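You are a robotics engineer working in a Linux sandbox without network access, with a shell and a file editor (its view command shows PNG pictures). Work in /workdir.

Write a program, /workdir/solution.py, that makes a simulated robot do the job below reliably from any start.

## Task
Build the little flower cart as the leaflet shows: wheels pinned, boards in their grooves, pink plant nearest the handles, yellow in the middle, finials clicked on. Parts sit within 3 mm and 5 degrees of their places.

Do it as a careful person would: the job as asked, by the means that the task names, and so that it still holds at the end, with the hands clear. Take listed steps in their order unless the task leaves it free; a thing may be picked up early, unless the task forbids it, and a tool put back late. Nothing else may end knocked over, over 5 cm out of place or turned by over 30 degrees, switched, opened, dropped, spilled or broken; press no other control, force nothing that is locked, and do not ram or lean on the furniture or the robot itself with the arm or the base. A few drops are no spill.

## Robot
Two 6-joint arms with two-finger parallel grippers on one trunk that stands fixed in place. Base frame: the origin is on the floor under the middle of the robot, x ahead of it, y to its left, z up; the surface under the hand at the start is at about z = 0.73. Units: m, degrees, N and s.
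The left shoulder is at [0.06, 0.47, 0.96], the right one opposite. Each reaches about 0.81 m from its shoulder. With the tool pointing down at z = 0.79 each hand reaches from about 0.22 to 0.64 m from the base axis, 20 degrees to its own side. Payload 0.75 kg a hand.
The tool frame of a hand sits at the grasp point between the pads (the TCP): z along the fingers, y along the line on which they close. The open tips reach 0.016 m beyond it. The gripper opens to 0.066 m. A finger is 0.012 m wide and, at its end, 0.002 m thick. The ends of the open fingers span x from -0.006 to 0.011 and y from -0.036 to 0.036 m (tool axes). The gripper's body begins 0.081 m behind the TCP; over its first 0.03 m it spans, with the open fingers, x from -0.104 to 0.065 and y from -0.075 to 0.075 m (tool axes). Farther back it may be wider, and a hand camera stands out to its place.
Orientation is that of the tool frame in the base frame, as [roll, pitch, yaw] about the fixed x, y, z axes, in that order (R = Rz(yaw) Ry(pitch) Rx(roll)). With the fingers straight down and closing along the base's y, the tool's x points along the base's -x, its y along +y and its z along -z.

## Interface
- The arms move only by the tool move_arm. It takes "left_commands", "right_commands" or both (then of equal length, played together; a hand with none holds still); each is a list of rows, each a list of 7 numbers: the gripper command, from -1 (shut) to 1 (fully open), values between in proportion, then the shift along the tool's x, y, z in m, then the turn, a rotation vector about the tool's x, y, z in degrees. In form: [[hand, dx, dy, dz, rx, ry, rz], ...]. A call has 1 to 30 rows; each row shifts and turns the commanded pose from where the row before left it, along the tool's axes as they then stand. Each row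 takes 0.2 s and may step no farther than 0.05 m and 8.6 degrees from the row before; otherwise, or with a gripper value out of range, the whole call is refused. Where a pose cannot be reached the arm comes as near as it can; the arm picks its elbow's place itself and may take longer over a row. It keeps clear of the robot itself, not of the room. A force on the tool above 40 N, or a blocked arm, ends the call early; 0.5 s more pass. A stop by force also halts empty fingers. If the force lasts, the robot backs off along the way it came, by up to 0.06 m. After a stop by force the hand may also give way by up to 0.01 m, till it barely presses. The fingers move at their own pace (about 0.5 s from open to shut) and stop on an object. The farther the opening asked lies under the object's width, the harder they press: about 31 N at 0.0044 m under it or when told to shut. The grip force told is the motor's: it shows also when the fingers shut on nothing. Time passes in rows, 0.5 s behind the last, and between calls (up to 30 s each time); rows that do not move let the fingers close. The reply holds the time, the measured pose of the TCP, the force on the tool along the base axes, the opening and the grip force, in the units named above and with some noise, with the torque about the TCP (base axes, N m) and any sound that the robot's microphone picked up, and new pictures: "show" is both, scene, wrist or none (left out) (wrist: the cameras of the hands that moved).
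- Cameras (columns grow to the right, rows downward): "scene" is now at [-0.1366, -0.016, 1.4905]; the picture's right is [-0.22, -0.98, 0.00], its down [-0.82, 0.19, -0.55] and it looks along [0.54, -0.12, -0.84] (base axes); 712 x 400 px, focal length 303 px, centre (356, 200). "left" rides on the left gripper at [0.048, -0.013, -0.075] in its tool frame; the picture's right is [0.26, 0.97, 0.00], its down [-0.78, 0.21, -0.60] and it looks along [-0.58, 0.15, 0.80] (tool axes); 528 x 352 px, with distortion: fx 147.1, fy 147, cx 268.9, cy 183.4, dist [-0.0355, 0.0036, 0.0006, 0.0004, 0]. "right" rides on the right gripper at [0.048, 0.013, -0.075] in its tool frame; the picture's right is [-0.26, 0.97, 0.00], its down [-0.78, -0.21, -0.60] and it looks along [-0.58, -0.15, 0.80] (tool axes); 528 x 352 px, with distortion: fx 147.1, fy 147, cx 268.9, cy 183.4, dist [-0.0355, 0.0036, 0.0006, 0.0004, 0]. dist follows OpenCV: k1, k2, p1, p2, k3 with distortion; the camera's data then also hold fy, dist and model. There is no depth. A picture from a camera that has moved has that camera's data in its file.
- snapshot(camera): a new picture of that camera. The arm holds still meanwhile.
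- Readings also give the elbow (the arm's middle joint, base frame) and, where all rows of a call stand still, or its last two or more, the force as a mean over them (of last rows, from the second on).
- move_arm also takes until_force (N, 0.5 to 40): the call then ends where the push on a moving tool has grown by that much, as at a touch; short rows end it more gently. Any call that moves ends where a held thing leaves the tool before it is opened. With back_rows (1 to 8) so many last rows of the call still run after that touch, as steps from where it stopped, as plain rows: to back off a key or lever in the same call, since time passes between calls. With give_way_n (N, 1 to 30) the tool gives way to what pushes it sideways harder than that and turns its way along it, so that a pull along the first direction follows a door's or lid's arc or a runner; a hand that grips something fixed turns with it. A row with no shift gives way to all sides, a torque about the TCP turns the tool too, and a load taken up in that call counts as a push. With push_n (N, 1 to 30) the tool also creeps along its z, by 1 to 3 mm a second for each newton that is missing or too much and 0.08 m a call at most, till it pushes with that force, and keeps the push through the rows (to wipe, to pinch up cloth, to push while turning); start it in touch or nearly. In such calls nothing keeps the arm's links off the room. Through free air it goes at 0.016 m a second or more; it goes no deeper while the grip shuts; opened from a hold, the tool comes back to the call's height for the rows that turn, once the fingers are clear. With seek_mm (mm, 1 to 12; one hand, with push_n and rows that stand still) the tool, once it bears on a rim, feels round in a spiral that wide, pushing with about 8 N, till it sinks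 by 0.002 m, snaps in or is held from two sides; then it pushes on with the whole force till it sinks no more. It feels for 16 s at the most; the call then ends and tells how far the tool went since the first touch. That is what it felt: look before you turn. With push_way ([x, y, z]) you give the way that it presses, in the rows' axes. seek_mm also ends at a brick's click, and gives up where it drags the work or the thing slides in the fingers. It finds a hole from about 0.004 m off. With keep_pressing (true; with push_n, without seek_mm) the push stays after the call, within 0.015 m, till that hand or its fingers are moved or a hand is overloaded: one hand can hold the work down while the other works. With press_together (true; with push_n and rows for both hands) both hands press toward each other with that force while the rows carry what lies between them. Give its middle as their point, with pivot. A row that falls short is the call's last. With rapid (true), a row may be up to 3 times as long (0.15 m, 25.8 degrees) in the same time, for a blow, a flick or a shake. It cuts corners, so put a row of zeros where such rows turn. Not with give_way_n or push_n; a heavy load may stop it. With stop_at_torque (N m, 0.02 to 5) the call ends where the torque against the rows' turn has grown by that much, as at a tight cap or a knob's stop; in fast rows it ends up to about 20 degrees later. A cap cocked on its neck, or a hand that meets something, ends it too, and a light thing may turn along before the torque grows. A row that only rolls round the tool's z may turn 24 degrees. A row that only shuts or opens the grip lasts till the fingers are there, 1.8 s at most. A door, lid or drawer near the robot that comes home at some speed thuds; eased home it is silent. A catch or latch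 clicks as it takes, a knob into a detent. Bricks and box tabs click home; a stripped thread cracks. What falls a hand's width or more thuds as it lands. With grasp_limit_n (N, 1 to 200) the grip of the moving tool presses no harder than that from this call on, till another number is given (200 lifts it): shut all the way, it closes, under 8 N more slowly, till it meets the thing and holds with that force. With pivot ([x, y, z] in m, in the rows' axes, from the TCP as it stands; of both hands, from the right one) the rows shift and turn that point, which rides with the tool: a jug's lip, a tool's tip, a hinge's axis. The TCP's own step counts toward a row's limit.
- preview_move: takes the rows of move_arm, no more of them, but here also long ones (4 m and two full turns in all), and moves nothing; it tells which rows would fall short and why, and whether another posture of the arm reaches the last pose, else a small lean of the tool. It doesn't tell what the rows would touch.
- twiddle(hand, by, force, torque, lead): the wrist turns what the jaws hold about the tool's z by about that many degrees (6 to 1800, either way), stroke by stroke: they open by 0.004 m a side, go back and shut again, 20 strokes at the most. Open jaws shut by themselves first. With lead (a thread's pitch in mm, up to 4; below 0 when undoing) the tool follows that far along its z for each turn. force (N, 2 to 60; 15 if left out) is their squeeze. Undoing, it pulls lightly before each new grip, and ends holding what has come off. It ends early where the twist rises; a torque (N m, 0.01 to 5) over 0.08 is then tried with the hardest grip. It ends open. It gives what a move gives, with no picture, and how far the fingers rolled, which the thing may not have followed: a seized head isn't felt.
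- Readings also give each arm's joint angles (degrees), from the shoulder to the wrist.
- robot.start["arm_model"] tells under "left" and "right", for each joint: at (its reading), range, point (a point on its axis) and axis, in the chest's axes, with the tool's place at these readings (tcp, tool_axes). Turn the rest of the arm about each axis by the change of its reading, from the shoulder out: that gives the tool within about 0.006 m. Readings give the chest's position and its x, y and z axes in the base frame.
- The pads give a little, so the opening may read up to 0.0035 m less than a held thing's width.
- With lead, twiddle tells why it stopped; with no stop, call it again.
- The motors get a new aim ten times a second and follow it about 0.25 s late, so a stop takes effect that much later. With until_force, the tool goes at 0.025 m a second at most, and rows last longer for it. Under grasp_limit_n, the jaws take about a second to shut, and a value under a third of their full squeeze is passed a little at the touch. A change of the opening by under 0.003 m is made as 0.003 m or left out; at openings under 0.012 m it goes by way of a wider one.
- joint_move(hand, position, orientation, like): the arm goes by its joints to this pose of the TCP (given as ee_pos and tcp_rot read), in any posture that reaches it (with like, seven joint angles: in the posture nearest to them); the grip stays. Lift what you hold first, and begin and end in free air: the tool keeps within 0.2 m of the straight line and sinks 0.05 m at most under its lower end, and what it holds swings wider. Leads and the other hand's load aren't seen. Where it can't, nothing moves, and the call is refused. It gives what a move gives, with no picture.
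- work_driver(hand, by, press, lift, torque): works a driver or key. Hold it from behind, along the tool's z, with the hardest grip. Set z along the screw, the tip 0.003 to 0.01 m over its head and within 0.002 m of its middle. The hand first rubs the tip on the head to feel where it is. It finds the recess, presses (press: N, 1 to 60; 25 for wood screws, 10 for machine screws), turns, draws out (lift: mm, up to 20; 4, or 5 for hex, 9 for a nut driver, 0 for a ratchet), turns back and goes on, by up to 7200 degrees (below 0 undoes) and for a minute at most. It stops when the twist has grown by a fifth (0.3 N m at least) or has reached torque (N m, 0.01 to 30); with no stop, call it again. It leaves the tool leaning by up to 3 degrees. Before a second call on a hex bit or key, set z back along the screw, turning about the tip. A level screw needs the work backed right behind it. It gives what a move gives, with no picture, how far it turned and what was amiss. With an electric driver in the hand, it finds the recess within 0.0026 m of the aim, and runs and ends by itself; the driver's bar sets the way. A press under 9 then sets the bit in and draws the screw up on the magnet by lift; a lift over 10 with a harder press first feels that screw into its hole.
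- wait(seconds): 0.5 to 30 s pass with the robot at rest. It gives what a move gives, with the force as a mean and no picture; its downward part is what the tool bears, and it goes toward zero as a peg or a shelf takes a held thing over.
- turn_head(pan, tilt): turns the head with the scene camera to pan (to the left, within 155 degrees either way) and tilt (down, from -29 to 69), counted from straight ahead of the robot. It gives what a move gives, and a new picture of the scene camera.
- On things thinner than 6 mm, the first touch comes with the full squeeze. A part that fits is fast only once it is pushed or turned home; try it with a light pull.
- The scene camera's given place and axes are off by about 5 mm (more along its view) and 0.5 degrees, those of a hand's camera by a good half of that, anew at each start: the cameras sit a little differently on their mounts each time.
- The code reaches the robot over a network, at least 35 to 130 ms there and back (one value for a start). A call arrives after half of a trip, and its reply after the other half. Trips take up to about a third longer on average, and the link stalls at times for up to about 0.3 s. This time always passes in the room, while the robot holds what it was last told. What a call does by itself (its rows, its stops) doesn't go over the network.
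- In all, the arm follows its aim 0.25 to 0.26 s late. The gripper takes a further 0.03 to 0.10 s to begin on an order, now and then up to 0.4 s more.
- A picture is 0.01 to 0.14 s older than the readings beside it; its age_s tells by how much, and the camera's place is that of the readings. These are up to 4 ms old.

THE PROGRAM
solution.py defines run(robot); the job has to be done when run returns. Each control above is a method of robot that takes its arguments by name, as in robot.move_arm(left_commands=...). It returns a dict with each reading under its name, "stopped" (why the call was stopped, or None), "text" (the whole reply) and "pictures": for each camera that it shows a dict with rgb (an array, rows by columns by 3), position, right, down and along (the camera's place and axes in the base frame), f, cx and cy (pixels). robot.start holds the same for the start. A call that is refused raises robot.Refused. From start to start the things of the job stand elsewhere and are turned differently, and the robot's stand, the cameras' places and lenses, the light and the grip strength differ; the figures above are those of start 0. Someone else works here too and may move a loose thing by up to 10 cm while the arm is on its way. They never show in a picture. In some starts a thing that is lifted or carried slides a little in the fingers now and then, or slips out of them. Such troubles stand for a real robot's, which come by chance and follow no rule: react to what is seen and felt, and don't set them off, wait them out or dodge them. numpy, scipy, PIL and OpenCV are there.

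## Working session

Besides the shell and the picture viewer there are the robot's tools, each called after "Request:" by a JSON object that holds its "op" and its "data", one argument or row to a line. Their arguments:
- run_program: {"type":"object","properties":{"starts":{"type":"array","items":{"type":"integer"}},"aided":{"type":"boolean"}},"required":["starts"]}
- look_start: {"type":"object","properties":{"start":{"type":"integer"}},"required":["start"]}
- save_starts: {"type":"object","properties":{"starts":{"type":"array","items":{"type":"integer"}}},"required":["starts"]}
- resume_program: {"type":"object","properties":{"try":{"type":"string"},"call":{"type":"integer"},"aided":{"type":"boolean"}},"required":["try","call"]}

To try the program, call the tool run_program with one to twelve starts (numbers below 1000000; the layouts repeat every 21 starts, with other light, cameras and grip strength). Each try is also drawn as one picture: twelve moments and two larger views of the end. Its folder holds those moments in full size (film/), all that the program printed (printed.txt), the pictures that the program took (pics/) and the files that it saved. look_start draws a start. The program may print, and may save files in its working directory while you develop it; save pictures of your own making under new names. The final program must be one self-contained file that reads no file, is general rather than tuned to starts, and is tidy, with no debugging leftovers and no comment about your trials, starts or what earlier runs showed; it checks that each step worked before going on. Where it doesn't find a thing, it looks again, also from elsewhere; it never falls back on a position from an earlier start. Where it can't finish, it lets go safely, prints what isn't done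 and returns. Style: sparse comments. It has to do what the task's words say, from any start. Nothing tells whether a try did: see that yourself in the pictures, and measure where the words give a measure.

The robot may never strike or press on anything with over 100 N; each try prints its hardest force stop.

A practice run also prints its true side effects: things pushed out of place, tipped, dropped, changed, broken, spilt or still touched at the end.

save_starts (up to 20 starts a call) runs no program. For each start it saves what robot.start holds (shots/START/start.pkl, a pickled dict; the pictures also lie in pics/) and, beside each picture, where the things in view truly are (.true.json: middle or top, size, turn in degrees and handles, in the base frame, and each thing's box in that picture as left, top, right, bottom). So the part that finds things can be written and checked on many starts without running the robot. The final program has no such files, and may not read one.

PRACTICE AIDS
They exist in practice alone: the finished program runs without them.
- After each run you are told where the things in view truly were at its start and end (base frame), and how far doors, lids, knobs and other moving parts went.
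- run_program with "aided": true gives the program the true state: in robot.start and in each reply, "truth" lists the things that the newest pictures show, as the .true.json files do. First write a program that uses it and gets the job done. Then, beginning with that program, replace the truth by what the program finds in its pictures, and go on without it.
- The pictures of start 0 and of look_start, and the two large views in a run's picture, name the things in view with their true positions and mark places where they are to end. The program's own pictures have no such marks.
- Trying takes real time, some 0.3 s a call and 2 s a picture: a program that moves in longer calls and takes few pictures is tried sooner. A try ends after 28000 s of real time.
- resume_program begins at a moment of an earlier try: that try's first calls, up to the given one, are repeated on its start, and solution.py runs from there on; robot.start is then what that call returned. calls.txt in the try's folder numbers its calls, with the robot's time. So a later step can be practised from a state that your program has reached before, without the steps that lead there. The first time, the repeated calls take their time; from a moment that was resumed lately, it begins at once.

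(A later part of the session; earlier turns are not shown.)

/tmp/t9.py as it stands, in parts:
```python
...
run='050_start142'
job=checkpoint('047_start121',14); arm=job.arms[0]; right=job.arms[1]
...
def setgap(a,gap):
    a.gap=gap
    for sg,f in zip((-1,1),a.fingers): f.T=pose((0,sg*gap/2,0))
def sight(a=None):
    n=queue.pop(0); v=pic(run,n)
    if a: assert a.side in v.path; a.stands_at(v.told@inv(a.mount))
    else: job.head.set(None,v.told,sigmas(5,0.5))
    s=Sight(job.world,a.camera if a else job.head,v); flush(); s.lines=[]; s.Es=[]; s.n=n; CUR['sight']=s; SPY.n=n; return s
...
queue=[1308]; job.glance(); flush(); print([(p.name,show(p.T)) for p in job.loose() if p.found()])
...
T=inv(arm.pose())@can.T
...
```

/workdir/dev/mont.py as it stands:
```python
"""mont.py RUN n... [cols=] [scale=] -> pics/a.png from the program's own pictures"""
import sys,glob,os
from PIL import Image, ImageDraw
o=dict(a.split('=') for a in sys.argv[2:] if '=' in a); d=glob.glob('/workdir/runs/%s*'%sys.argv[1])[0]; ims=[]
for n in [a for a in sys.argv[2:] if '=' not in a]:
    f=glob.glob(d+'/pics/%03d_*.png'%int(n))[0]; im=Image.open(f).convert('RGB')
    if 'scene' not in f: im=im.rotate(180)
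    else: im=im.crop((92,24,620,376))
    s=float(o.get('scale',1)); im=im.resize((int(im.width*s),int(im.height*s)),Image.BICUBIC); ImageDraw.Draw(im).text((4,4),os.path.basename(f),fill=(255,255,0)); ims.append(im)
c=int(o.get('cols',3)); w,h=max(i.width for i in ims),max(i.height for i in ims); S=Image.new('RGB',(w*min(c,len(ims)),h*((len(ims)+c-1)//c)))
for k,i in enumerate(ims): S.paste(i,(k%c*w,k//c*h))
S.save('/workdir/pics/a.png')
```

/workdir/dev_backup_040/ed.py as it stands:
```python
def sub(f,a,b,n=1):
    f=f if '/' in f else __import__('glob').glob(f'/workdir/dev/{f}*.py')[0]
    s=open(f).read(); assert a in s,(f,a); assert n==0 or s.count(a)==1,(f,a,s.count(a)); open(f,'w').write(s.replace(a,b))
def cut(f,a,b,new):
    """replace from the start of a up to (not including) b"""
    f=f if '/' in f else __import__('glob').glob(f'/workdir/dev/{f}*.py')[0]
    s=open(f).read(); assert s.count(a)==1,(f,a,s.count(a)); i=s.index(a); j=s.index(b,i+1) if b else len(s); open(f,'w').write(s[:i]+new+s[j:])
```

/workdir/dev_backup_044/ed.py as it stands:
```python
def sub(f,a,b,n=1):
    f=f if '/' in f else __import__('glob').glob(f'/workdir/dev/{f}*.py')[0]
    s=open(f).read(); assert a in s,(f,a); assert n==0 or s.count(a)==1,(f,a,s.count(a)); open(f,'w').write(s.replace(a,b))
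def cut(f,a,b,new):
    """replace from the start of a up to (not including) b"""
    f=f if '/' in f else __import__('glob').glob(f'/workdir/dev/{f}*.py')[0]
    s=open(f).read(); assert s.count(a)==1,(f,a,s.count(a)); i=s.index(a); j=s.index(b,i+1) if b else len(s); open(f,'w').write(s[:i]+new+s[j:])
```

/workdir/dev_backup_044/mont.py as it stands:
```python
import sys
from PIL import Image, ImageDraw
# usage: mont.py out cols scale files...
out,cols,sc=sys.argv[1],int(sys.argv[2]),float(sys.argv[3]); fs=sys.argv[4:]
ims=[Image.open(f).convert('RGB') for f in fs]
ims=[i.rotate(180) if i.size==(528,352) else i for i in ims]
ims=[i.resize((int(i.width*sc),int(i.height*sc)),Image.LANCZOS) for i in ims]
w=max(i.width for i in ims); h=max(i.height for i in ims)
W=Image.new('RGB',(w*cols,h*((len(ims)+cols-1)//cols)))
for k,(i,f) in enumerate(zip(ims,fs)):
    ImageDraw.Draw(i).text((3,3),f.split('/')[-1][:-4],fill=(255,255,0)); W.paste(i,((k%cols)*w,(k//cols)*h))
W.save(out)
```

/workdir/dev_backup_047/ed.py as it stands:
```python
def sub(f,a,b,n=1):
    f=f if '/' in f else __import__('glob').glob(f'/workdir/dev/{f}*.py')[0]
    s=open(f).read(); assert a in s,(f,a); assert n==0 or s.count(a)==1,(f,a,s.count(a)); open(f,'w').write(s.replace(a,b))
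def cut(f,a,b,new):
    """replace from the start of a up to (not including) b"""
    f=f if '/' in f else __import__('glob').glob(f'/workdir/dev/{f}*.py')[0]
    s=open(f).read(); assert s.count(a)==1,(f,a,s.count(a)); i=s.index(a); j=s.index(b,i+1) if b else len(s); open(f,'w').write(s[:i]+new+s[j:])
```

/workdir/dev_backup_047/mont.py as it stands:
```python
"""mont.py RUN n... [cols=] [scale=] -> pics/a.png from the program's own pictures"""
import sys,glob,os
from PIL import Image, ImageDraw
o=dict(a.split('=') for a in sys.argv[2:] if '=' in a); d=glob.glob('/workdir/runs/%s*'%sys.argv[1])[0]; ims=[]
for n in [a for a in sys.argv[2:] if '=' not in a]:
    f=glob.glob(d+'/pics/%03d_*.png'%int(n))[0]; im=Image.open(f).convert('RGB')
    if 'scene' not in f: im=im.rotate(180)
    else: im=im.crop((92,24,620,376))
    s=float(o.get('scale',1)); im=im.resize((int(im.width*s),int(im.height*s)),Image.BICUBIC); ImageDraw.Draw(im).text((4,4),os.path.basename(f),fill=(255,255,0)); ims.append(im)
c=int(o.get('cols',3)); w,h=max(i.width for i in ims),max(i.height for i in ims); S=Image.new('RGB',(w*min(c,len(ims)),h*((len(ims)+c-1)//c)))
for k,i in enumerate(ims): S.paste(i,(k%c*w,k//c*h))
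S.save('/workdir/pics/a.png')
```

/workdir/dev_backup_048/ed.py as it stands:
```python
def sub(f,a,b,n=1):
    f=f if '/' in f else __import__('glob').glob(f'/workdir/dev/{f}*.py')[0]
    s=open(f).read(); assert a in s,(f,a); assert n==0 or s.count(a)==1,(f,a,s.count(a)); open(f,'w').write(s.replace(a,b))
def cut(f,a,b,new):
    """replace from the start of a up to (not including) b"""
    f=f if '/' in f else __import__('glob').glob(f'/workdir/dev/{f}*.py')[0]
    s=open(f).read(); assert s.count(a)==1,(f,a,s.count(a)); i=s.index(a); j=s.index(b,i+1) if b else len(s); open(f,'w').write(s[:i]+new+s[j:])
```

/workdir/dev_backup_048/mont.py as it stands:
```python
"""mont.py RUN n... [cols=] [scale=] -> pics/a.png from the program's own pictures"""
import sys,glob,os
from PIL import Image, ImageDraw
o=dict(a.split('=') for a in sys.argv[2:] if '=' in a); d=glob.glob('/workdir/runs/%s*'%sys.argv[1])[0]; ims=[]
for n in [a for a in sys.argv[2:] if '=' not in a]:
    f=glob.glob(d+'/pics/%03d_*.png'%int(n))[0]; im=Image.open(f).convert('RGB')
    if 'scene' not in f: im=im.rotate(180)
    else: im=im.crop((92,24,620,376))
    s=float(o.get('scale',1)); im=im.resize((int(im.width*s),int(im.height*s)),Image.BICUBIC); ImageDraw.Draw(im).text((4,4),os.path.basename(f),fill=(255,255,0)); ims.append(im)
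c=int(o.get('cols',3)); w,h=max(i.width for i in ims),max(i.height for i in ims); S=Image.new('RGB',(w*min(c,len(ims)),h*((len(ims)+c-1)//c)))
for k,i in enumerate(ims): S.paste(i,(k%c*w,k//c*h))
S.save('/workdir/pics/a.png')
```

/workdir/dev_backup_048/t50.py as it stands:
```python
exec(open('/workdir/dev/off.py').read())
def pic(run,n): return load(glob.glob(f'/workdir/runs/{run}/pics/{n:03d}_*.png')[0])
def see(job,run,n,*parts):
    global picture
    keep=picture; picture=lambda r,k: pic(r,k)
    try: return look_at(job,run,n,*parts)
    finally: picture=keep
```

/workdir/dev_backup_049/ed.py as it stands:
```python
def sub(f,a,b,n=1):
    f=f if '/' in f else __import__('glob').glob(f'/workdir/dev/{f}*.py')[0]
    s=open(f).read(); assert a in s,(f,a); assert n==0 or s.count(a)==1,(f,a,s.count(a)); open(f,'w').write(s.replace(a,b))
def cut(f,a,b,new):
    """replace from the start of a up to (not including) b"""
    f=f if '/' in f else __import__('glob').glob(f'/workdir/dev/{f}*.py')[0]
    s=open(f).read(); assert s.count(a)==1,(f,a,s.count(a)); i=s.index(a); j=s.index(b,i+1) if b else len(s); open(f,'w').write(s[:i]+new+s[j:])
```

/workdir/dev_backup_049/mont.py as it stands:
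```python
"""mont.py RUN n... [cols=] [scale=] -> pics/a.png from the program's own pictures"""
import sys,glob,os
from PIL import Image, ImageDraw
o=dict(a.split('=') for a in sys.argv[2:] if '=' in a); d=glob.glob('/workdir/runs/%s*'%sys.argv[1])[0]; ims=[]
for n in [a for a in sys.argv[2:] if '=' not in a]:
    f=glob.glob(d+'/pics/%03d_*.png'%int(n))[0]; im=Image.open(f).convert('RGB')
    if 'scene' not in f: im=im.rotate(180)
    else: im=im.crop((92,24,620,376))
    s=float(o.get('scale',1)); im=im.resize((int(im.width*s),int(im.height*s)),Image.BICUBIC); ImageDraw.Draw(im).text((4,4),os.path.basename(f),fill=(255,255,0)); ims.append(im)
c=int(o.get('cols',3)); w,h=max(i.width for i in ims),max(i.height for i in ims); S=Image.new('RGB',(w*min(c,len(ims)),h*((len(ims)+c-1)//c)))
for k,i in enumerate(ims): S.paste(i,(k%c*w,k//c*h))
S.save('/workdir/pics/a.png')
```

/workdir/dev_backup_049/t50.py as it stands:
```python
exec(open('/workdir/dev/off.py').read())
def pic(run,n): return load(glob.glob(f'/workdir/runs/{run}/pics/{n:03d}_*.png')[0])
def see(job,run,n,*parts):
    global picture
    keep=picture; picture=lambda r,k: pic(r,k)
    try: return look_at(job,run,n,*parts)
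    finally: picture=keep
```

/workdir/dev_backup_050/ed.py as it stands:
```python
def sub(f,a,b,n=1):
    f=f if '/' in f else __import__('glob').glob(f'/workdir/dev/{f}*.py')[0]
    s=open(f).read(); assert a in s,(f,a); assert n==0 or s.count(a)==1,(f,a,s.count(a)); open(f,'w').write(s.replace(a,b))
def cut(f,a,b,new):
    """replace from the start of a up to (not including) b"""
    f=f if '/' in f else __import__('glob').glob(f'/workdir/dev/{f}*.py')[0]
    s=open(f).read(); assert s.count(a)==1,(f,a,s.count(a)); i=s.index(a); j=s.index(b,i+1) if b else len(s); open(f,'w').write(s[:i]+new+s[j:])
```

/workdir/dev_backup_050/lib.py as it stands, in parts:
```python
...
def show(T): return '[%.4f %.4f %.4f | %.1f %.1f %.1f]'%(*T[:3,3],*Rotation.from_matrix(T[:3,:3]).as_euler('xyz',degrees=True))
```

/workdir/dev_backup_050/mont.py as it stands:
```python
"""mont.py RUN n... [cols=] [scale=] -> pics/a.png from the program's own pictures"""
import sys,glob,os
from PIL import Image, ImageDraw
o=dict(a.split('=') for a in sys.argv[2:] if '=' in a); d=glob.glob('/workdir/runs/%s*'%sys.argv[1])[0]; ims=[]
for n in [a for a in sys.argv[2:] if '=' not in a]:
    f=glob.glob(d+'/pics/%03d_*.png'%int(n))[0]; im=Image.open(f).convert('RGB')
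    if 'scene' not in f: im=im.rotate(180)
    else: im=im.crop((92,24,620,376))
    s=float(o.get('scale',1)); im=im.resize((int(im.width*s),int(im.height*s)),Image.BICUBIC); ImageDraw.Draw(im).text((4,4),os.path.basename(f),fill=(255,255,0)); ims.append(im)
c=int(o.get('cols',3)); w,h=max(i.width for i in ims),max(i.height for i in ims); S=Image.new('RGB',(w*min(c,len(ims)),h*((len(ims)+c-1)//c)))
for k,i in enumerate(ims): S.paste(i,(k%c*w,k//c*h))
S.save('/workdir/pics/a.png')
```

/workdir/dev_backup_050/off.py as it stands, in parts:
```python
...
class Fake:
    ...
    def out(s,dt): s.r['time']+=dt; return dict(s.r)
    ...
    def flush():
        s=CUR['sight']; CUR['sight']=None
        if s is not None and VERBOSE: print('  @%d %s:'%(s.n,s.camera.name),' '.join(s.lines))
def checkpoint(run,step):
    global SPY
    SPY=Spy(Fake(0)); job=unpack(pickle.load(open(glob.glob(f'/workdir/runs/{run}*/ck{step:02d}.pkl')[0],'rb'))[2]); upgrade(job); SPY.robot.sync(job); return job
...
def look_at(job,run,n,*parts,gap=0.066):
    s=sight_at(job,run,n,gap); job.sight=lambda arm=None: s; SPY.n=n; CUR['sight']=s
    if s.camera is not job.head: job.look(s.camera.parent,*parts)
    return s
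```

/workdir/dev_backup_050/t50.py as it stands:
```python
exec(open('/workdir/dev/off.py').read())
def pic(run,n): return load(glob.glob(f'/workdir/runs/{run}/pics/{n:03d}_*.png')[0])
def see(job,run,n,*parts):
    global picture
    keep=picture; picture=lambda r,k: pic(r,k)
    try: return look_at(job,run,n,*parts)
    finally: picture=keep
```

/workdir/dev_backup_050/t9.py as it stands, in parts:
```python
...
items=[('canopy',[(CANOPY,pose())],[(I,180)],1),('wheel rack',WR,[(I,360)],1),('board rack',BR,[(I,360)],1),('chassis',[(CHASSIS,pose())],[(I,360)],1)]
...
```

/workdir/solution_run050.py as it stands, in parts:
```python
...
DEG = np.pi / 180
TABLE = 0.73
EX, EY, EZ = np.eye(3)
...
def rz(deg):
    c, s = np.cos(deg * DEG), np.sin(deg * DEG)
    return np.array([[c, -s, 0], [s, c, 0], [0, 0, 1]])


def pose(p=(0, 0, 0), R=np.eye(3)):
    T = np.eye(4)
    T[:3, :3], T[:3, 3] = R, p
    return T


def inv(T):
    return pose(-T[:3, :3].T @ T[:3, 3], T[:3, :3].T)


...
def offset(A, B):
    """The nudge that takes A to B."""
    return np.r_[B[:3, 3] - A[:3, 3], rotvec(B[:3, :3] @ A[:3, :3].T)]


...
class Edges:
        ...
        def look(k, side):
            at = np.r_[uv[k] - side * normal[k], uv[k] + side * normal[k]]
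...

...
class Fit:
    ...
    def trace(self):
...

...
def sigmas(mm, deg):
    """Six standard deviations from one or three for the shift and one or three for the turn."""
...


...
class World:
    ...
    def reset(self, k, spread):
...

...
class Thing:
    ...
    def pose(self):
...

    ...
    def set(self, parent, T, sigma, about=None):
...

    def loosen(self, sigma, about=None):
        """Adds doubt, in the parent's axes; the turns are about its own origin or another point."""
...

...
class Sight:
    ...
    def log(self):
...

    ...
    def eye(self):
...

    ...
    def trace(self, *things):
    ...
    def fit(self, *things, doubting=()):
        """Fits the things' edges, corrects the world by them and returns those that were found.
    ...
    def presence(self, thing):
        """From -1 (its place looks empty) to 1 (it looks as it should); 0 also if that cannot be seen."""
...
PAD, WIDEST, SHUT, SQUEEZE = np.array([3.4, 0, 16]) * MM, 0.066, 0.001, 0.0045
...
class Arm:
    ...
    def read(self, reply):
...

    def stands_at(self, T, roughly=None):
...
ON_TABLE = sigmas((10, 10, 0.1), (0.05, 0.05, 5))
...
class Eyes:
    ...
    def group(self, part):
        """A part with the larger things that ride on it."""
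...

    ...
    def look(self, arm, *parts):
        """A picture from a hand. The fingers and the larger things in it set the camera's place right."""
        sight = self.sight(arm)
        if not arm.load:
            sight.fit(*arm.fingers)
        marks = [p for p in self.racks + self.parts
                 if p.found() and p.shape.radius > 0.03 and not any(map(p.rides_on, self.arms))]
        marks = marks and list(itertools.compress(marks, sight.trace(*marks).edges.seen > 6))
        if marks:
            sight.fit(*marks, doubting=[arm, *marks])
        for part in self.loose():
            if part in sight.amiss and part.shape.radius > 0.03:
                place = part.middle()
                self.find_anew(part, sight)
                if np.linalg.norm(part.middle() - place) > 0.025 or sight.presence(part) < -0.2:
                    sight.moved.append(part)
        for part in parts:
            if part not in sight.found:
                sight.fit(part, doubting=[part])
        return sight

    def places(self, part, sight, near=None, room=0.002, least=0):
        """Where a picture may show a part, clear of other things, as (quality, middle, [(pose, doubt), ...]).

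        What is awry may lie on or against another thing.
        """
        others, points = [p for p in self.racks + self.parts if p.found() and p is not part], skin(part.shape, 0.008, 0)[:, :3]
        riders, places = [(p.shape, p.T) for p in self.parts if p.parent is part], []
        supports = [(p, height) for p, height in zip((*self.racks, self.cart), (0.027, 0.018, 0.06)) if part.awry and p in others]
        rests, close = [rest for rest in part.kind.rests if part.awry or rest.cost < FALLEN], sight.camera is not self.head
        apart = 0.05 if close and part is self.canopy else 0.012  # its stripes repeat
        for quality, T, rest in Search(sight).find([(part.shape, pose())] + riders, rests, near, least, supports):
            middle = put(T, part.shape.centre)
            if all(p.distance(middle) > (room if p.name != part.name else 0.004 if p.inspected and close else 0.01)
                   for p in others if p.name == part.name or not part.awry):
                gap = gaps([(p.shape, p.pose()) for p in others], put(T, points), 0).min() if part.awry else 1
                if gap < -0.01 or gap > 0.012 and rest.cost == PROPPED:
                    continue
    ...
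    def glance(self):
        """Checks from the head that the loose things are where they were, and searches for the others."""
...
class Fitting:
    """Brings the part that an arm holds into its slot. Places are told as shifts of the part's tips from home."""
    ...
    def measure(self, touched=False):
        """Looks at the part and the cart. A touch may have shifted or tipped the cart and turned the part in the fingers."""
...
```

```bash
cd /workdir && sed -i '$d' /tmp/t9.py && cat >> /tmp/t9.py <<'E'
U=inv(can.T)@arm.pose()@pose((0,0,0.02))
best=min(((np.linalg.norm(offset(H@g.T,U)*[1,1,1,.1,.1,.1]),i,j) for i,g in enumerate(can.kind.grasps) for j,H in enumerate([pose(),pose(R=rz(180))])))
g=can.kind.grasps[best[1]]; print(best,show(g.T),show(g.held),g.skew,g.back)
arm.grasp=g; arm.load=can; setgap(arm,0.0175); setgap(right,0.066)
can.set(arm,inv(g.held),sigmas((1,0.3,0.8),(1.5,3,1.5)),PAD)
v=pic(run,1338); arm.stands_at(v.told@inv(arm.mount))
U=inv(job.cart.pose())@can.pose(); spin=pose(R=rz(180*(U[0,0]<0)))
f=Fitting(job,arm,slot,spin)
seq=[1333,1338,1340,1345,1347,1354,1356,1360,1362,1369,1371,1375,1377,1391,1393,1397,1399,1411,1413,1417,1419,1428,1430]; queue=list(seq)
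can.loosen(sigmas((1,0.05,1),(0.3,3,0.3)),PAD); job.cart.loosen(ON_TABLE/5)
job.look(arm,can); f.cameras.append(right); k=0
while queue:
    for n in queue[:2]:
        v=pic(run,n); a=job.arms['right' in v.path]; a.stands_at(v.told@inv(a.mount))
    f.measure(k>=2 and k%2==0); k+=1; print('   in hand',np.round(offset(inv(arm.grasp.held),can.T)/sigmas(1,1),1),'cart',show(job.cart.T))
E
cd /tmp/scr && python /tmp/t9.py 2>&1 | tail -n +14 | cut -c1-300
```

```text
[(327, '[11.9 54.0 -0.1 | 0.0 42.0 180.0]'), (331, '[11.9 -54.0 -0.1 | 0.0 42.0 180.0]'), (325, '[9.9 54.0 -2.4 | 0.0 30.0 180.0]'), (329, '[9.9 -54.0 -2.4 | 0.0 30.0 180.0]')]
(np.float64(0.011107516834993503), 67, 1) [24.7 -3.9 57.4 | 166.0 15.0 180.0] [24.5 0.0 57.9 | 180.0 15.0 180.0] -14 0.04
  @1333 left: wheelR 0.84/12~4.0 ; {BOLD 0.32>0.65} canopy 0.65/515~12.1 ;
  @1338 left: !chassi 0.00/0~0.0 !pink 0.00/0~0.0 !yellow 0.00/0~0.0 !purple 0.00/0~0.0 !wheel 0.00/0~0.0 !pole 0.00/0~0.0 !wheel 0.00/0~0.0 !pole 0.00/0~0.0 !side 0.00/0~0.0 !side 0.00/0~0.0 !tail 0.00/0~0.0 ; {no 0.66>0.67} canopy 0.66/510~0.2 ;
  @1340 right: chassi 0.68/133~6.4 pink 0.64/24~5.7 !yellow 0.46/38~5.8 purple 0.66/38~5.9 !wheel 0.00/0~6.3 pole 0.93/55~6.2 !wheel 0.00/10~6.1 pole 0.84/6~5.3 side 0.95/49~5.5 !side 0.50/13~5.7 tail 0.98/5~5.3 ; {BOLD 0.63>0.77} canopy 0.77/413~9.7 ;
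#1340 0s measure [[-41.,0.9,9.4],[-41.1,-5.2,8.5]] doubt 1.62
   in hand [-4.5 -0.6  3.1  1.4  0.3 -0.3] cart [352.2 3.9 730.0 | 0.0 0.0 -88.6]
  @1345 left: !chassi 0.00/0~0.0 !pink 0.00/0~0.0 !yellow 0.00/0~0.0 !purple 0.00/0~0.0 !wheel 0.00/0~0.0 !pole 0.00/0~0.0 !wheel 0.00/0~0.0 !pole 0.00/0~0.0 !side 0.00/0~0.0 !side 0.00/0~0.0 !tail 0.00/0~0.0 ; canopy 0.68/511~3.7 ;
  @1347 right: chassi 0.71/140~0.1 pink 0.69/26~0.1 !yellow 0.28/39~0.1 purple 0.64/38~0.1 !wheel 0.00/0~0.1 pole 0.95/64~0.0 !wheel 0.09/11~0.1 pole 0.97/8~0.0 side 0.95/48~0.1 side 0.68/30~0.1 tail 0.60/6~0.1 ; canopy 0.72/436~0.6 ;
#1347 0s measure [[-44.1,0.9,3.2],[-44.1,-0.3,4.3]] doubt 1.20
   in hand [-6.3 -0.6  5.6  2.   0.3  0. ] cart [352.6 2.3 730.0 | 0.0 0.0 -89.1]
  @1354 left: !chassi 0.00/0~0.0 !pink 0.00/0~0.0 !yellow 0.00/0~0.0 !purple 0.00/0~0.0 !wheel 0.00/0~0.0 !pole 0.00/0~0.0 !wheel 0.00/0~0.0 !pole 0.00/0~0.0 !side 0.00/0~0.0 !side 0.00/0~0.0 !tail 0.00/0~0.0 ; {no 0.65>0.68} canopy 0.65/516~2.4 ;
  @1356 right: chassi 0.69/128~0.4 pink 0.56/26~0.2 !yellow 0.27/39~0.2 purple 0.67/37~0.3 !wheel 0.00/0~0.3 pole 0.94/64~0.3 !wheel 0.17/12~0.5 pole 0.98/4~0.2 side 0.95/49~0.3 side 0.84/6~0.1 tail 0.98/6~0.3 ; canopy 0.78/407~0.9 ;
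#1356 0s touch [[-44.1,0.1,3.3],[-44.3,0.1,-6.8]] 
   in hand [-4.2  0.2  4.6  1.   3.2  0. ] cart [353.1 2.0 730.0 | 0.0 -0.0 -89.1]
  @1360 left: !chassi 0.00/0~0.0 !pink 0.00/0~0.0 !yellow 0.00/0~0.0 !purple 0.00/0~0.0 !wheel 0.00/0~0.0 !pole 0.00/0~0.0 !wheel 0.00/0~0.0 !pole 0.00/0~0.0 !side 0.00/0~0.0 !side 0.00/0~0.0 !tail 0.00/0~0.0 ; {no 0.66>0.70} canopy 0.66/517~0.3 ;
  @1362 right: chassi 0.71/140~0.3 pink 0.60/26~0.2 !yellow 0.25/39~0.3 purple 0.59/36~0.3 !wheel 0.00/0~0.3 pole 0.97/64~0.4 !wheel 0.02/12~0.4 pole 0.99/9~0.2 side 0.95/47~0.4 side 0.71/30~0.2 tail 0.99/7~0.2 ; canopy 0.91/437~0.5 ;
#1362 0s measure [[-45.8,2.,3.8],[-45.8,0.9,3.6]] doubt 1.02
   in hand [-4.2  0.4  4.6  0.9  3.2 -0. ] cart [353.1 2.1 730.0 | 0.0 -0.0 -89.1]
  @1369 left: !chassi 0.00/0~0.0 !pink 0.00/0~0.0 !yellow 0.00/0~0.0 !purple 0.00/0~0.0 !wheel 0.00/0~0.0 !pole 0.00/0~0.0 !wheel 0.00/0~0.0 !pole 0.00/0~0.0 !side 0.00/0~0.0 !side 0.00/0~0.0 !tail 0.00/0~0.0 ; canopy 0.68/522~1.8 ;
  @1371 right: chassi 0.66/133~0.3 pink 0.60/26~0.2 !yellow 0.29/39~0.1 purple 0.64/37~0.2 !wheel 0.00/0~0.2 pole 0.97/64~0.2 !wheel 0.10/12~0.3 pole 0.99/7~0.1 side 0.93/47~0.2 side 0.65/8~0.2 tail 0.68/7~0.1 ; canopy 0.89/428~0.5 ;
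#1371 0s touch [[-45.6,1.8,1.9],[-45.7,0.9,-4.2]] 
   in hand [-2.9  1.2  3.6  0.1  5.2  0.2] cart [353.4 2.0 730.0 | 0.0 0.0 -89.1]
  @1375 left: !chassi 0.00/0~0.0 !pink 0.00/0~0.0 !yellow 0.00/0~0.0 !purple 0.00/0~0.0 !wheel 0.00/0~0.0 !pole 0.00/0~0.0 !wheel 0.00/0~0.0 !pole 0.00/0~0.0 !side 0.00/0~0.0 !side 0.00/0~0.0 !tail 0.00/0~0.0 ; {BOLD 0.59>0.77} canopy 0.77/527~1.1 ;
  @1377 right: chassi 0.64/137~0.1 pink 0.63/28~0.1 !yellow 0.28/38~0.1 purple 0.71/37~0.2 !wheel 0.00/0~0.1 pole 0.95/64~0.1 !wheel 0.26/12~0.1 pole 0.99/7~0.1 side 0.95/47~0.2 side 0.57/20~0.1 tail 0.51/7~0.1 ; canopy 0.93/437~0.6 ;
#1377 0s measure [[-45.,-0.8,5.3],[-45.,-1.7,2.2]] doubt 0.97
   in hand [-2.4  2.   3.  -0.4  6.   0.2] cart [353.3 1.9 730.0 | 0.0 -0.0 -89.1]
  @1391 left: !chassi 0.00/0~0.0 !pink 0.00/0~0.0 !yellow 0.00/0~0.0 !purple 0.00/0~0.0 !wheel 0.00/0~0.0 !pole 0.00/0~0.0 !wheel 0.00/0~0.0 !pole 0.00/0~0.0 !side 0.00/0~0.0 !side 0.00/0~0.0 !tail 0.00/0~0.0 ; canopy 0.79/529~2.0 ;
  @1393 right: chassi 0.66/126~0.4 pink 0.67/28~0.3 !yellow 0.26/38~0.2 purple 0.52/37~0.2 !wheel 0.00/0~0.3 pole 0.98/63~0.3 !wheel 0.08/12~0.4 pole 0.98/5~0.2 side 0.90/47~0.3 side 0.67/6~0.2 tail 0.67/6~0.2 ; canopy 0.91/404~0.5 ;
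#1393 0s touch [[-44.5,0.2,2.6],[-44.7,-1.4,-7.4]] 
   in hand [-0.9  2.5  1.6 -0.6  8.4  0.3] cart [353.7 2.0 730.0 | 0.0 0.0 -89.2]
  @1397 left: !chassi 0.00/0~0.0 !pink 0.00/0~0.0 !yellow 0.00/0~0.0 !purple 0.00/0~0.0 !wheel 0.00/0~0.0 !pole 0.00/0~0.0 !wheel 0.00/0~0.0 !pole 0.00/0~0.0 !side 0.00/0~0.0 !side 0.00/0~0.0 !tail 0.00/0~0.0 ; canopy 0.80/528~0.3 ;
  @1399 right: chassi 0.67/140~0.3 pink 0.63/28~0.3 !yellow 0.34/38~0.3 purple 0.64/37~0.4 !wheel 0.00/0~0.3 pole 0.99/63~0.3 !wheel 0.28/12~0.3 pole 0.99/9~0.3 side 0.93/47~0.4 side 0.71/30~0.3 tail 0.82/7~0.3 ; canopy 0.94/427~0.3 ;
#1399 0s measure [[-44.1,2.7,3.7],[-44.1,1.6,4.4]] doubt 0.92
   in hand [-0.9  2.6  1.5 -0.6  8.4  0.3] cart [353.5 1.9 730.0 | 0.0 0.0 -89.1]
  @1411 left: !chassi 0.00/0~0.0 !pink 0.00/0~0.0 !yellow 0.00/0~0.0 !purple 0.00/0~0.0 !wheel 0.00/0~0.0 !pole 0.00/0~0.0 !wheel 0.00/0~0.0 !pole 0.00/0~0.0 !side 0.00/0~0.0 !side 0.00/0~0.0 !tail 0.00/0~0.0 ; canopy 0.84/531~2.4 ;
  @1413 right: chassi 0.65/130~0.3 pink 0.63/28~0.3 !yellow 0.27/38~0.2 purple 0.55/37~0.2 !wheel 0.00/0~0.2 pole 0.99/63~0.3 !wheel 0.16/12~0.4 pole 0.99/7~0.3 side 0.93/47~0.3 side 0.83/7~0.2 tail 0.82/7~0.2 ; canopy 0.92/411~0.6 ;
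#1413 0s touch [[-43.5,2.7,2.3],[-43.7,1.5,-6.8]] 
   in hand [ 1.   2.8 -0.6 -0.6 11.4  0.3] cart [353.7 2.1 730.0 | 0.0 -0.0 -89.2]
  @1417 left: !chassi 0.00/0~0.0 !pink 0.00/0~0.0 !yellow 0.00/0~0.0 !purple 0.00/0~0.0 !wheel 0.00/0~0.0 !pole 0.00/0~0.0 !wheel 0.00/0~0.0 !pole 0.00/0~0.0 !side 0.00/0~0.0 !side 0.00/0~0.0 !tail 0.00/0~0.0 ; canopy 0.83/533~0.2 ;
  @1419 right: chassi 0.69/140~0.3 pink 0.72/28~0.3 !yellow 0.29/38~0.3 purple 0.62/37~0.4 !wheel 0.00/0~0.3 pole 0.99/63~0.4 !wheel 0.28/12~0.3 pole 0.99/9~0.4 side 0.93/47~0.4 side 0.74/31~0.4 tail 0.84/7~0.3 ; canopy 0.97/420~0.4 ;
#1419 0s measure [[-46.6,0.2,3.9],[-46.6,0.,4.2]] doubt 0.91
   in hand [ 1.   2.9 -0.8 -0.5 11.5  0.3] cart [353.5 2.2 730.0 | 0.0 -0.0 -89.2]
  @1428 left: !chassi 0.00/0~0.0 !pink 0.00/0~0.0 !yellow 0.00/0~0.0 !purple 0.00/0~0.0 !wheel 0.00/0~0.0 !pole 0.00/0~0.0 !wheel 0.00/0~0.0 !pole 0.00/0~0.0 !side 0.00/0~0.0 !side 0.00/0~0.0 !tail 0.00/0~0.0 ; canopy 0.86/528~2.3 ;
  @1430 right: chassi 0.64/134~0.3 pink 0.67/28~0.1 !yellow 0.28/38~0.1 purple 0.55/37~0.2 !wheel 0.00/0~0.2 pole 0.99/63~0.2 !wheel 0.16/12~0.3 pole 0.98/6~0.1 side 0.93/47~0.2 side 0.84/7~0.1 tail 1.00/7~0.2 ; canopy 0.94/431~0.5 ;
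#1430 0s touch [[-47.3,0.9,2.1],[-47.4,0.7,-5.7]] 
   in hand [ 2.5  2.9 -2.7 -0.4 14.1  0.3] cart [353.7 2.2 730.0 | 0.0 -0.0 -89.1]
```

```bash
cd /workdir && cat > /tmp/t10.py <<'E'
exec(open('/tmp/t9.py').read().split("queue=[1308]")[0])
setgap(arm,0.038)
queue=[1308]; job.glance(); flush()
for y in (0.195,0.2,0.207):
  for a in job.arms:
    job.world.reset(a.k_offsets,np.eye(6)*(0.2*DEG)**2); job.world.reset(a.camera.k,np.diag(sigmas(1,0.3)**2))
  can.set(None,pose((0.664,y,TABLE),rz(-89)),ON_TABLE/5)
  for n in (1301,1315,1319):
    queue=[n]; can.loosen(ON_TABLE/8); s=job.look(arm,can); flush(); T=can.T; r=[]
    for k in (-1,0,1):
        can.T=T@pose(EX*0.044*k); f=s.trace(can).run(300); r.append('%.2f/%.0f/%.2f'%(f.match,f.score,s.presence(can)))
    can.T=T; print('canopy',show(can.T),r)
E
cd /tmp/scr && python /tmp/t10.py 2>&1 | tail -n +7 | cut -c1-300; cd /workdir; python - <<'E'
import re,glob,collections
stat=collections.defaultdict(collections.Counter)
for f in sorted(glob.glob('/workdir/runs/0[3-4]*_start*/log.txt')):
    n=0
    for l in open(f):
        m=re.search(r'TAKE (.*?) (left|right)',l)
        if m: name=m.group(1); n=0
        if 's measure ' in l: n+=1
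        if 'RELEASED' in l: stat[name][n-1]+=1
for k,v in stat.items(): print(k,sorted(v.items()))
E
```

```text
  @1301 left: f0.73 !wheelR 0.26/27~8.2 !boardR 0.43/40~6.1 canopy 0.87/543~10.1 ;
canopy [669.4 191.5 730.0 | -0.0 -0.0 -91.1] ['0.98/219/0.37', '0.87/166/0.38', '0.73/110/0.32']
  @1315 left: f0.86 !wheelR 0.00/15~0.4 !boardR 0.00/7~0.2 canopy 0.87/509~1.1 ;
canopy [670.4 191.2 730.0 | 0.0 0.0 -91.2] ['0.97/196/0.30', '0.87/159/0.28', '0.74/112/0.34']
  @1319 left: f0.85 !wheelR 0.01/17~0.4 canopy 0.91/575~0.6 ;
canopy [670.8 191.2 730.0 | 0.0 0.0 -91.2] ['0.97/192/0.25', '0.91/188/0.21', '0.73/114/0.36']
  @1301 left: f0.83 !wheelR 0.22/27~4.1 !boardR 0.01/46~3.8 canopy 0.86/544~11.0 ;
canopy [669.2 195.1 730.0 | -0.0 0.0 -91.0] ['0.98/221/0.37', '0.86/167/0.38', '0.72/110/0.31']
  @1315 left: f0.91 !wheelR 0.00/14~0.8 !boardR 0.00/11~0.5 canopy 0.87/510~1.2 ;
canopy [670.4 194.8 730.0 | -0.0 0.0 -91.0] ['0.97/196/0.30', '0.87/158/0.28', '0.74/111/0.34']
  @1319 left: f0.87 !wheelR 0.01/15~0.6 canopy 0.91/576~0.6 ;
canopy [670.9 194.7 730.0 | -0.0 0.0 -91.0] ['0.97/192/0.25', '0.91/189/0.21', '0.73/114/0.35']
  @1301 left: f0.84 !wheelR 0.19/23~6.1 !boardR 0.01/49~4.8 canopy 0.86/546~14.0 ;
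canopy [669.6 200.3 730.0 | -0.0 0.0 -90.6] ['0.98/220/0.37', '0.86/166/0.38', '0.72/110/0.31']
  @1315 left: f0.91 !wheelR 0.00/12~1.1 !boardR 0.00/15~0.6 canopy 0.87/509~1.3 ;
canopy [670.9 199.8 730.0 | -0.0 0.0 -90.6] ['0.97/195/0.30', '0.88/157/0.28', '0.74/110/0.34']
  @1319 left: f0.86 !wheelR 0.00/12~0.8 canopy 0.91/576~0.7 ;
canopy [671.6 199.7 730.0 | -0.0 0.0 -90.6] ['0.97/192/0.25', '0.91/189/0.22', '0.73/114/0.36']
wheel [(1, 197), (2, 2), (3, 3)]
linch pin [(1, 195), (2, 8), (3, 2), (6, 2)]
tail board [(2, 88)]
side board [(2, 157), (3, 15), (5, 1)]
pink plant [(1, 83), (2, 1)]
yellow plant [(1, 78), (2, 1), (3, 1)]
purple plant [(1, 71), (2, 1), (8, 1), (13, 1)]
pole [(1, 153), (2, 7), (17, 1)]
canopy [(1, 75)]
finial [(1, 143), (4, 1)]
```

```bash
cd /workdir && python - <<'E'
exec(open('dev/ed.py').read())
sub('60',"""            if part not in sight.found:
                sight.fit(part, doubting=[part])
        return sight
""","""            if part not in sight.found:
                sight.fit(part, doubting=[part])
            if part is self.canopy and part.parent is None and part in sight.found:
                self.count_stripes(sight)
        return sight

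    def count_stripes(self, sight):
        \"\"\"The canopy's stripes repeat; its ends tell whether it has been moved by one of them.\"\"\"
        canopy, matches = self.canopy, []
        places = [canopy.T @ pose(EX * 0.044 * k) for k in (0, -1, 1)]
        for T in places:
            canopy.T = T
            matches.append(sight.trace(canopy).run(300).match)
        best = np.argmax(np.add(matches, (0.05, 0, 0)))
        canopy.T = places[best]
        if best:
            canopy.loosen(ON_TABLE)
            canopy.inspected = False
            sight.moved.append(canopy)
""")
E
cat > /tmp/t11.py <<'E'
exec(open('/workdir/dev/t50.py').read())
import io,contextlib
LOGF=io.StringIO()
for d in sorted(glob.glob('/workdir/runs/04[0-7]_start*'))[int(sys.argv[1])::2]:
    run=os.path.basename(d)
    if not os.path.exists(d+'/ck14.pkl') or not os.path.exists(d+'/log.txt'): continue
    L=open(d+'/log.txt').read().split('\n')
    k=[i for i,l in enumerate(L) if 'STEP 14' in l]
    if not k: continue
    t=[i for i,l in enumerate(L) if i>k[0] and ('TAKE' in l or 'TUG' in l)]
    if not t or 'TAKE canopy' not in L[t[0]]: print(run,'other',L[t[0]][:40] if t else ''); continue
    n0=int(L[t[0]].split()[0][1:]); side=L[t[0]].split()[4]
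    ns=sorted(int(f[-8:-4]) for f in glob.glob(d+'/o*.jpg')); ns=[n for n in ns if n>n0][:2]
    try:
        job=checkpoint(run,14); can=job.canopy; out=[]
        m=re.search(r'\[(\S+) (\S+) (\S+) \| (\S+) (\S+) (\S+)\]',L[t[0]]); v=list(map(float,m.groups()))
        can.set(None,pose(np.array(v[:3])/1000,Rotation.from_euler('xyz',v[3:],degrees=True).as_matrix()),ON_TABLE/5)
        for n in ns:
            can.loosen(ON_TABLE/8); s=look_at(job,run,n,can,gap=0.038); T=can.T; r=[]
            for kk in (0,-1,1):
                can.T=T@pose(EX*0.044*kk); r.append('%.2f'%s.trace(can).run(300).match)
            can.T=T; out.append(('MOVED' if s.moved else '',can in s.found,*r))
        print(run,side,out,flush=True)
    except Exception as e: print(run,'error',repr(e)[:100])
E
cd /tmp/scr; (timeout 500 python /tmp/t11.py 0 > /tmp/o0.txt 2>&1 & timeout 500 python /tmp/t11.py 1 > /tmp/o1.txt 2>&1; wait); cat /tmp/o0.txt /tmp/o1.txt | cut -c1-170; python /tmp/t10.py 2>&1 | tail -n +7 | head -6 | cut -c1-300
```

```text
043_start41 left [('', True, '0.98', '0.85', '0.97'), ('', True, '0.98', '0.83', '0.97')]
043_start68 left [('', True, '0.95', '0.82', '0.94'), ('', True, '0.96', '0.84', '0.95')]
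043_start73 left [('', True, '0.80', '0.62', '0.53'), ('', True, '0.74', '0.41', '0.46')]
043_start75 left [('', True, '0.97', '0.97', '0.77'), ('', True, '0.98', '0.97', '0.77')]
043_start82 left [('', True, '0.97', '0.76', '0.95'), ('', True, '0.97', '0.76', '0.97')]
043_start90 left [('', True, '0.97', '0.77', '0.91'), ('', True, '0.98', '0.78', '0.97')]
045_start108 left [('', True, '0.98', '0.86', '0.96'), ('', True, '0.98', '0.87', '0.96')]
046_start109 left [('MOVED', False, '0.02', '0.02', '0.01'), ('MOVED', False, '0.01', '0.02', '0.01')]
047_start112 left [('', True, '0.97', '0.87', '0.96'), ('', True, '0.97', '0.87', '0.95')]
047_start114 left [('MOVED', True, '0.95', '0.94', '0.59'), ('', False, '0.90', '0.70', '0.78')]
047_start116 left [('', True, '0.98', '0.85', '0.96'), ('', True, '0.98', '0.86', '0.97')]
047_start118 left [('', True, '0.99', '0.87', '0.97'), ('', True, '0.99', '0.86', '0.97')]
047_start120 left [('', True, '0.98', '0.86', '0.97'), ('', True, '0.99', '0.85', '0.97')]
047_start122 left [('', True, '0.93', '0.82', '0.80'), ('', True, '0.93', '0.79', '0.87')]
043_start20 left [('', True, '0.97', '0.81', '0.96'), ('', True, '0.97', '0.83', '0.96')]
043_start62 left [('', True, '0.91', '0.80', '0.90'), ('', True, '0.94', '0.81', '0.93')]
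043_start70 left [('', True, '0.93', '0.84', '0.91'), ('', True, '0.96', '0.88', '0.94')]
043_start74 left [('', True, '0.99', '0.87', '0.98'), ('', True, '0.99', '0.86', '0.97')]
043_start78 left [('', True, '0.97', '0.85', '0.97'), ('', True, '0.97', '0.85', '0.96')]
043_start85 left [('', True, '0.98', '0.78', '0.93'), ('', True, '0.98', '0.77', '0.97')]
045_start105 left [('', True, '0.97', '0.86', '0.95'), ('', True, '0.98', '0.86', '0.97')]
045_start109 left [('', True, '0.99', '0.87', '0.98'), ('', True, '0.99', '0.91', '0.98')]
047_start111 left [('', True, '0.99', '0.79', '0.97'), ('', True, '0.99', '0.78', '0.98')]
047_start113 left [('', True, '0.80', '0.64', '0.51'), ('', True, '0.75', '0.42', '0.47')]
047_start115 left [('', True, '0.86', '0.64', '0.52'), ('', True, '0.83', '0.45', '0.49')]
047_start117 left [('', True, '0.99', '0.99', '0.79'), ('', True, '0.99', '0.98', '0.78')]
047_start119 left [('', True, '0.98', '0.85', '0.91'), ('', True, '0.99', '0.84', '0.94')]
047_start121 left [('', True, '0.97', '0.85', '0.96'), ('', True, '0.98', '0.88', '0.97')]
  @1301 left: f0.73 !wheelR 0.26/27~8.2 !boardR 0.43/40~6.1 canopy 0.87/543~10.1 ;
canopy [670.2 235.4 730.0 | -0.0 -0.0 -91.1] ['0.97/197/0.38', '0.98/221/0.37', '0.87/166/0.38']
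  @1315 left: f0.86 !wheelR 0.00/15~0.3 !boardR 0.00/5~0.1 canopy 0.97/553~1.3 ;
canopy [671.5 235.2 730.0 | 0.0 0.0 -91.1] ['0.96/176/0.30', '0.97/197/0.29', '0.87/158/0.28']
  @1319 left: f0.85 !wheelR 0.02/17~0.4 canopy 0.97/522~0.6 ;
canopy [671.9 235.2 730.0 | 0.0 0.0 -91.2] ['0.95/168/0.25', '0.97/192/0.25', '0.91/188/0.21']
```

```bash
cd /workdir && for s in 140 146; do echo $s; ls runs/050_start$s/pics | grep png | sort -n | awk -F_ '$1>380 && $1<820' | tr '\n' ' '; echo; done
```

```text
140
381_left.png 387_right.png 389_left.png 398_right.png 400_left.png 404_scene.png 409_right.png 413_right.png 419_right.png 424_right.png 437_right.png 453_right.png 459_right.png 464_right.png 474_right.png 480_right.png 482_left.png 486_right.png 488_left.png 508_right.png 510_left.png 517_right.png 519_left.png 529_right.png 531_left.png 535_scene.png 541_right.png 545_right.png 558_right.png 564_right.png 566_left.png 569_right.png 571_left.png 586_right.png 588_left.png 593_right.png 595_left.png 603_right.png 605_left.png 610_scene.png 617_right.png 622_right.png 638_scene.png 639_scene.png 644_right.png 651_right.png 656_right.png 668_right.png 683_right.png 690_right.png 695_right.png 707_right.png 712_right.png 714_left.png 718_right.png 720_left.png 742_right.png 744_left.png 749_right.png 751_left.png 759_right.png 761_left.png 765_scene.png 775_left.png 780_left.png 795_left.png 801_left.png 803_right.png 808_left.png 810_right.png 
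146
386_right.png 408_right.png 414_right.png 419_right.png 434_right.png 440_right.png 442_left.png 445_right.png 447_left.png 472_right.png 475_left.png 482_right.png 484_left.png 492_right.png 494_left.png 498_scene.png 504_right.png 508_right.png 523_right.png 529_right.png 531_left.png 535_right.png 537_left.png 557_right.png 559_left.png 564_right.png 566_left.png 575_right.png 577_left.png 581_scene.png 586_right.png 591_right.png 612_right.png 618_right.png 624_right.png 640_scene.png 641_scene.png 647_right.png 653_right.png 658_right.png 670_right.png 675_right.png 677_left.png 681_right.png 683_left.png 692_right.png 694_left.png 702_right.png 704_left.png 712_right.png 714_left.png 719_scene.png 728_left.png 733_left.png 748_left.png 755_left.png 757_right.png 762_left.png 764_right.png 787_left.png 789_right.png 793_left.png 795_right.png 813_left.png 815_right.png 
```

```bash
cd /workdir && python - <<'E'
exec(open('dev/ed.py').read())
sub('60',"""        canopy, matches = self.canopy, []""","""        canopy, scores = self.canopy, []""")
sub('60',"""            matches.append(sight.trace(canopy).run(300).match)
        best = np.argmax(np.add(matches, (0.05, 0, 0)))
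""","""            scores.append(sight.trace(canopy).run(300).score)
        best = np.argmax(np.multiply(scores, (1.06, 1, 1)))
""")
E
sed -i "s/r.append('%.2f'%s.trace(can).run(300).match)/r.append('%.0f'%s.trace(can).run(300).score)/" /tmp/t11.py
cd /tmp/scr; (timeout 500 python /tmp/t11.py 0 > /tmp/o0.txt 2>&1 & timeout 500 python /tmp/t11.py 1 > /tmp/o1.txt 2>&1; wait); cat /tmp/o0.txt /tmp/o1.txt | cut -c1-170; grep -A14 "STEP 14" /workdir/runs/047_start114/log.txt | cut -c1-260
```

```text
043_start41 left [('', True, '240', '180', '218'), ('', True, '233', '170', '234')]
043_start68 left [('MOVED', True, '216', '200', '192'), ('MOVED', True, '228', '148', '205')]
043_start73 left [('', True, '86', '31', '74'), ('', True, '68', '20', '57')]
043_start75 left [('MOVED', True, '189', '186', '170'), ('MOVED', True, '199', '181', '126')]
043_start82 left [('MOVED', True, '178', '155', '164'), ('', True, '163', '172', '171')]
043_start90 left [('MOVED', True, '185', '164', '168'), ('MOVED', True, '192', '119', '179')]
045_start108 left [('', True, '268', '204', '230'), ('', True, '268', '250', '227')]
046_start109 left [('MOVED', False, '0', '1', '0'), ('MOVED', False, '0', '0', '0')]
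047_start112 left [('', True, '227', '174', '207'), ('', True, '214', '167', '189')]
047_start114 left [('MOVED', True, '124', '114', '103'), ('', False, '86', '72', '69')]
047_start116 left [('MOVED', True, '205', '192', '184'), ('MOVED', True, '214', '141', '193')]
047_start118 left [('MOVED', True, '211', '192', '188'), ('MOVED', True, '210', '137', '191')]
047_start120 left [('MOVED', True, '212', '195', '190'), ('MOVED', True, '209', '141', '188')]
047_start122 left [('', True, '172', '115', '177'), ('', True, '163', '106', '171')]
043_start20 left [('', True, '193', '138', '179'), ('', True, '184', '134', '193')]
043_start62 left [('', True, '165', '122', '174'), ('', True, '184', '118', '166')]
043_start70 left [('', True, '150', '112', '133'), ('', True, '158', '148', '142')]
043_start74 left [('MOVED', True, '218', '202', '195'), ('MOVED', True, '232', '152', '212')]
043_start78 left [('MOVED', True, '185', '167', '167'), ('MOVED', True, '181', '116', '169')]
043_start85 left [('MOVED', True, '188', '166', '174'), ('MOVED', True, '184', '173', '152')]
045_start105 left [('', True, '245', '196', '218'), ('', True, '242', '191', '212')]
045_start109 left [('', True, '262', '206', '226'), ('', True, '264', '254', '252')]
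047_start111 left [('MOVED', True, '210', '188', '189'), ('MOVED', True, '218', '138', '200')]
047_start113 left [('', True, '91', '31', '75'), ('', True, '79', '23', '66')]
047_start115 left [('', True, '98', '33', '81'), ('', True, '84', '24', '67')]
047_start117 left [('MOVED', True, '243', '234', '219'), ('MOVED', True, '251', '227', '161')]
047_start119 left [('', True, '205', '142', '210'), ('', True, '196', '134', '205')]
047_start121 left [('', True, '211', '159', '193'), ('', True, '197', '183', '205')]
#1490 2088s STEP 14 cpu 407
  @1491 scene: (wheel 0.70) (board 0.65) (canopy 0.73) (chassi 0.40) (finial 0.54) (finial 0.37)
#1491 2088s TAKE canopy left cost 3.3 g214 skew -14 [671.3 180.0 730.1 | 0.0 -0.0 89.8] tilt 20 15
#1501 2113s TRUTH striped canopy [656.,135.,754.] -91.0
  @1501 left: f0.93 {BOLD 0.14>0.60} !wheelR 0.36/8~13.7 boardR 0.70/60~1.1 canopy 0.58/472~14.7 ; (canopy -0.20)
#1501 2113s RECOVER the canopy is not where it was
  @1508 scene: (wheel 0.70) (board 0.62) (canopy 0.30) (chassi 0.43) (finial 0.51) (finial 0.39)
  @1509 scene: (wheel 0.70) (board 0.62) (canopy 0.31) (chassi 0.44) (finial 0.54) (finial 0.38)
#1514 2144s find canopy [657.9 131.6 730.0 | 0.0 0.0 89.0]
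  @1514 left: f0.99 wheelR 0.64/54~9.4 boardR 0.73/123~0.5 canopy 0.77/735~1.5 chassi 0.64/107~5.3 !pink 0.37/14~4.3 yellow 0.49/13~4.9 purple 0.47/13~5.5 !wheel 0.39/47~5.1 pole 0.54/13~3.8 side 0.87/8~5.1 side 0.95/74~4.5 tail 0.79/26~3.9 ; (canopy 0.03) <ca
#1514 2144s TAKE canopy left cost 3.4 g130 skew -14 [657.9 131.6 730.0 | 0.0 0.0 89.0] tilt 33 30
  @1519 left: f0.93 canopy 0.96/456~1.0 ; (canopy 0.37)
#1527 2163s gap 18.8
  @1524 left: f0.96 canopy 0.97/505~0.1 ; (canopy 0.18)
#1540 2192s watch 2 182
```

```bash
cd /workdir && python dev/mont.py 050_start140 404 409 413 419 424 437 610 617 622 638 644 651 cols=4 && cp pics/a.png pics/b.png && python dev/mont.py 050_start146 581 586 591 612 618 624 640 647 653 658 670 675 cols=4
```

```text
(no output)
```

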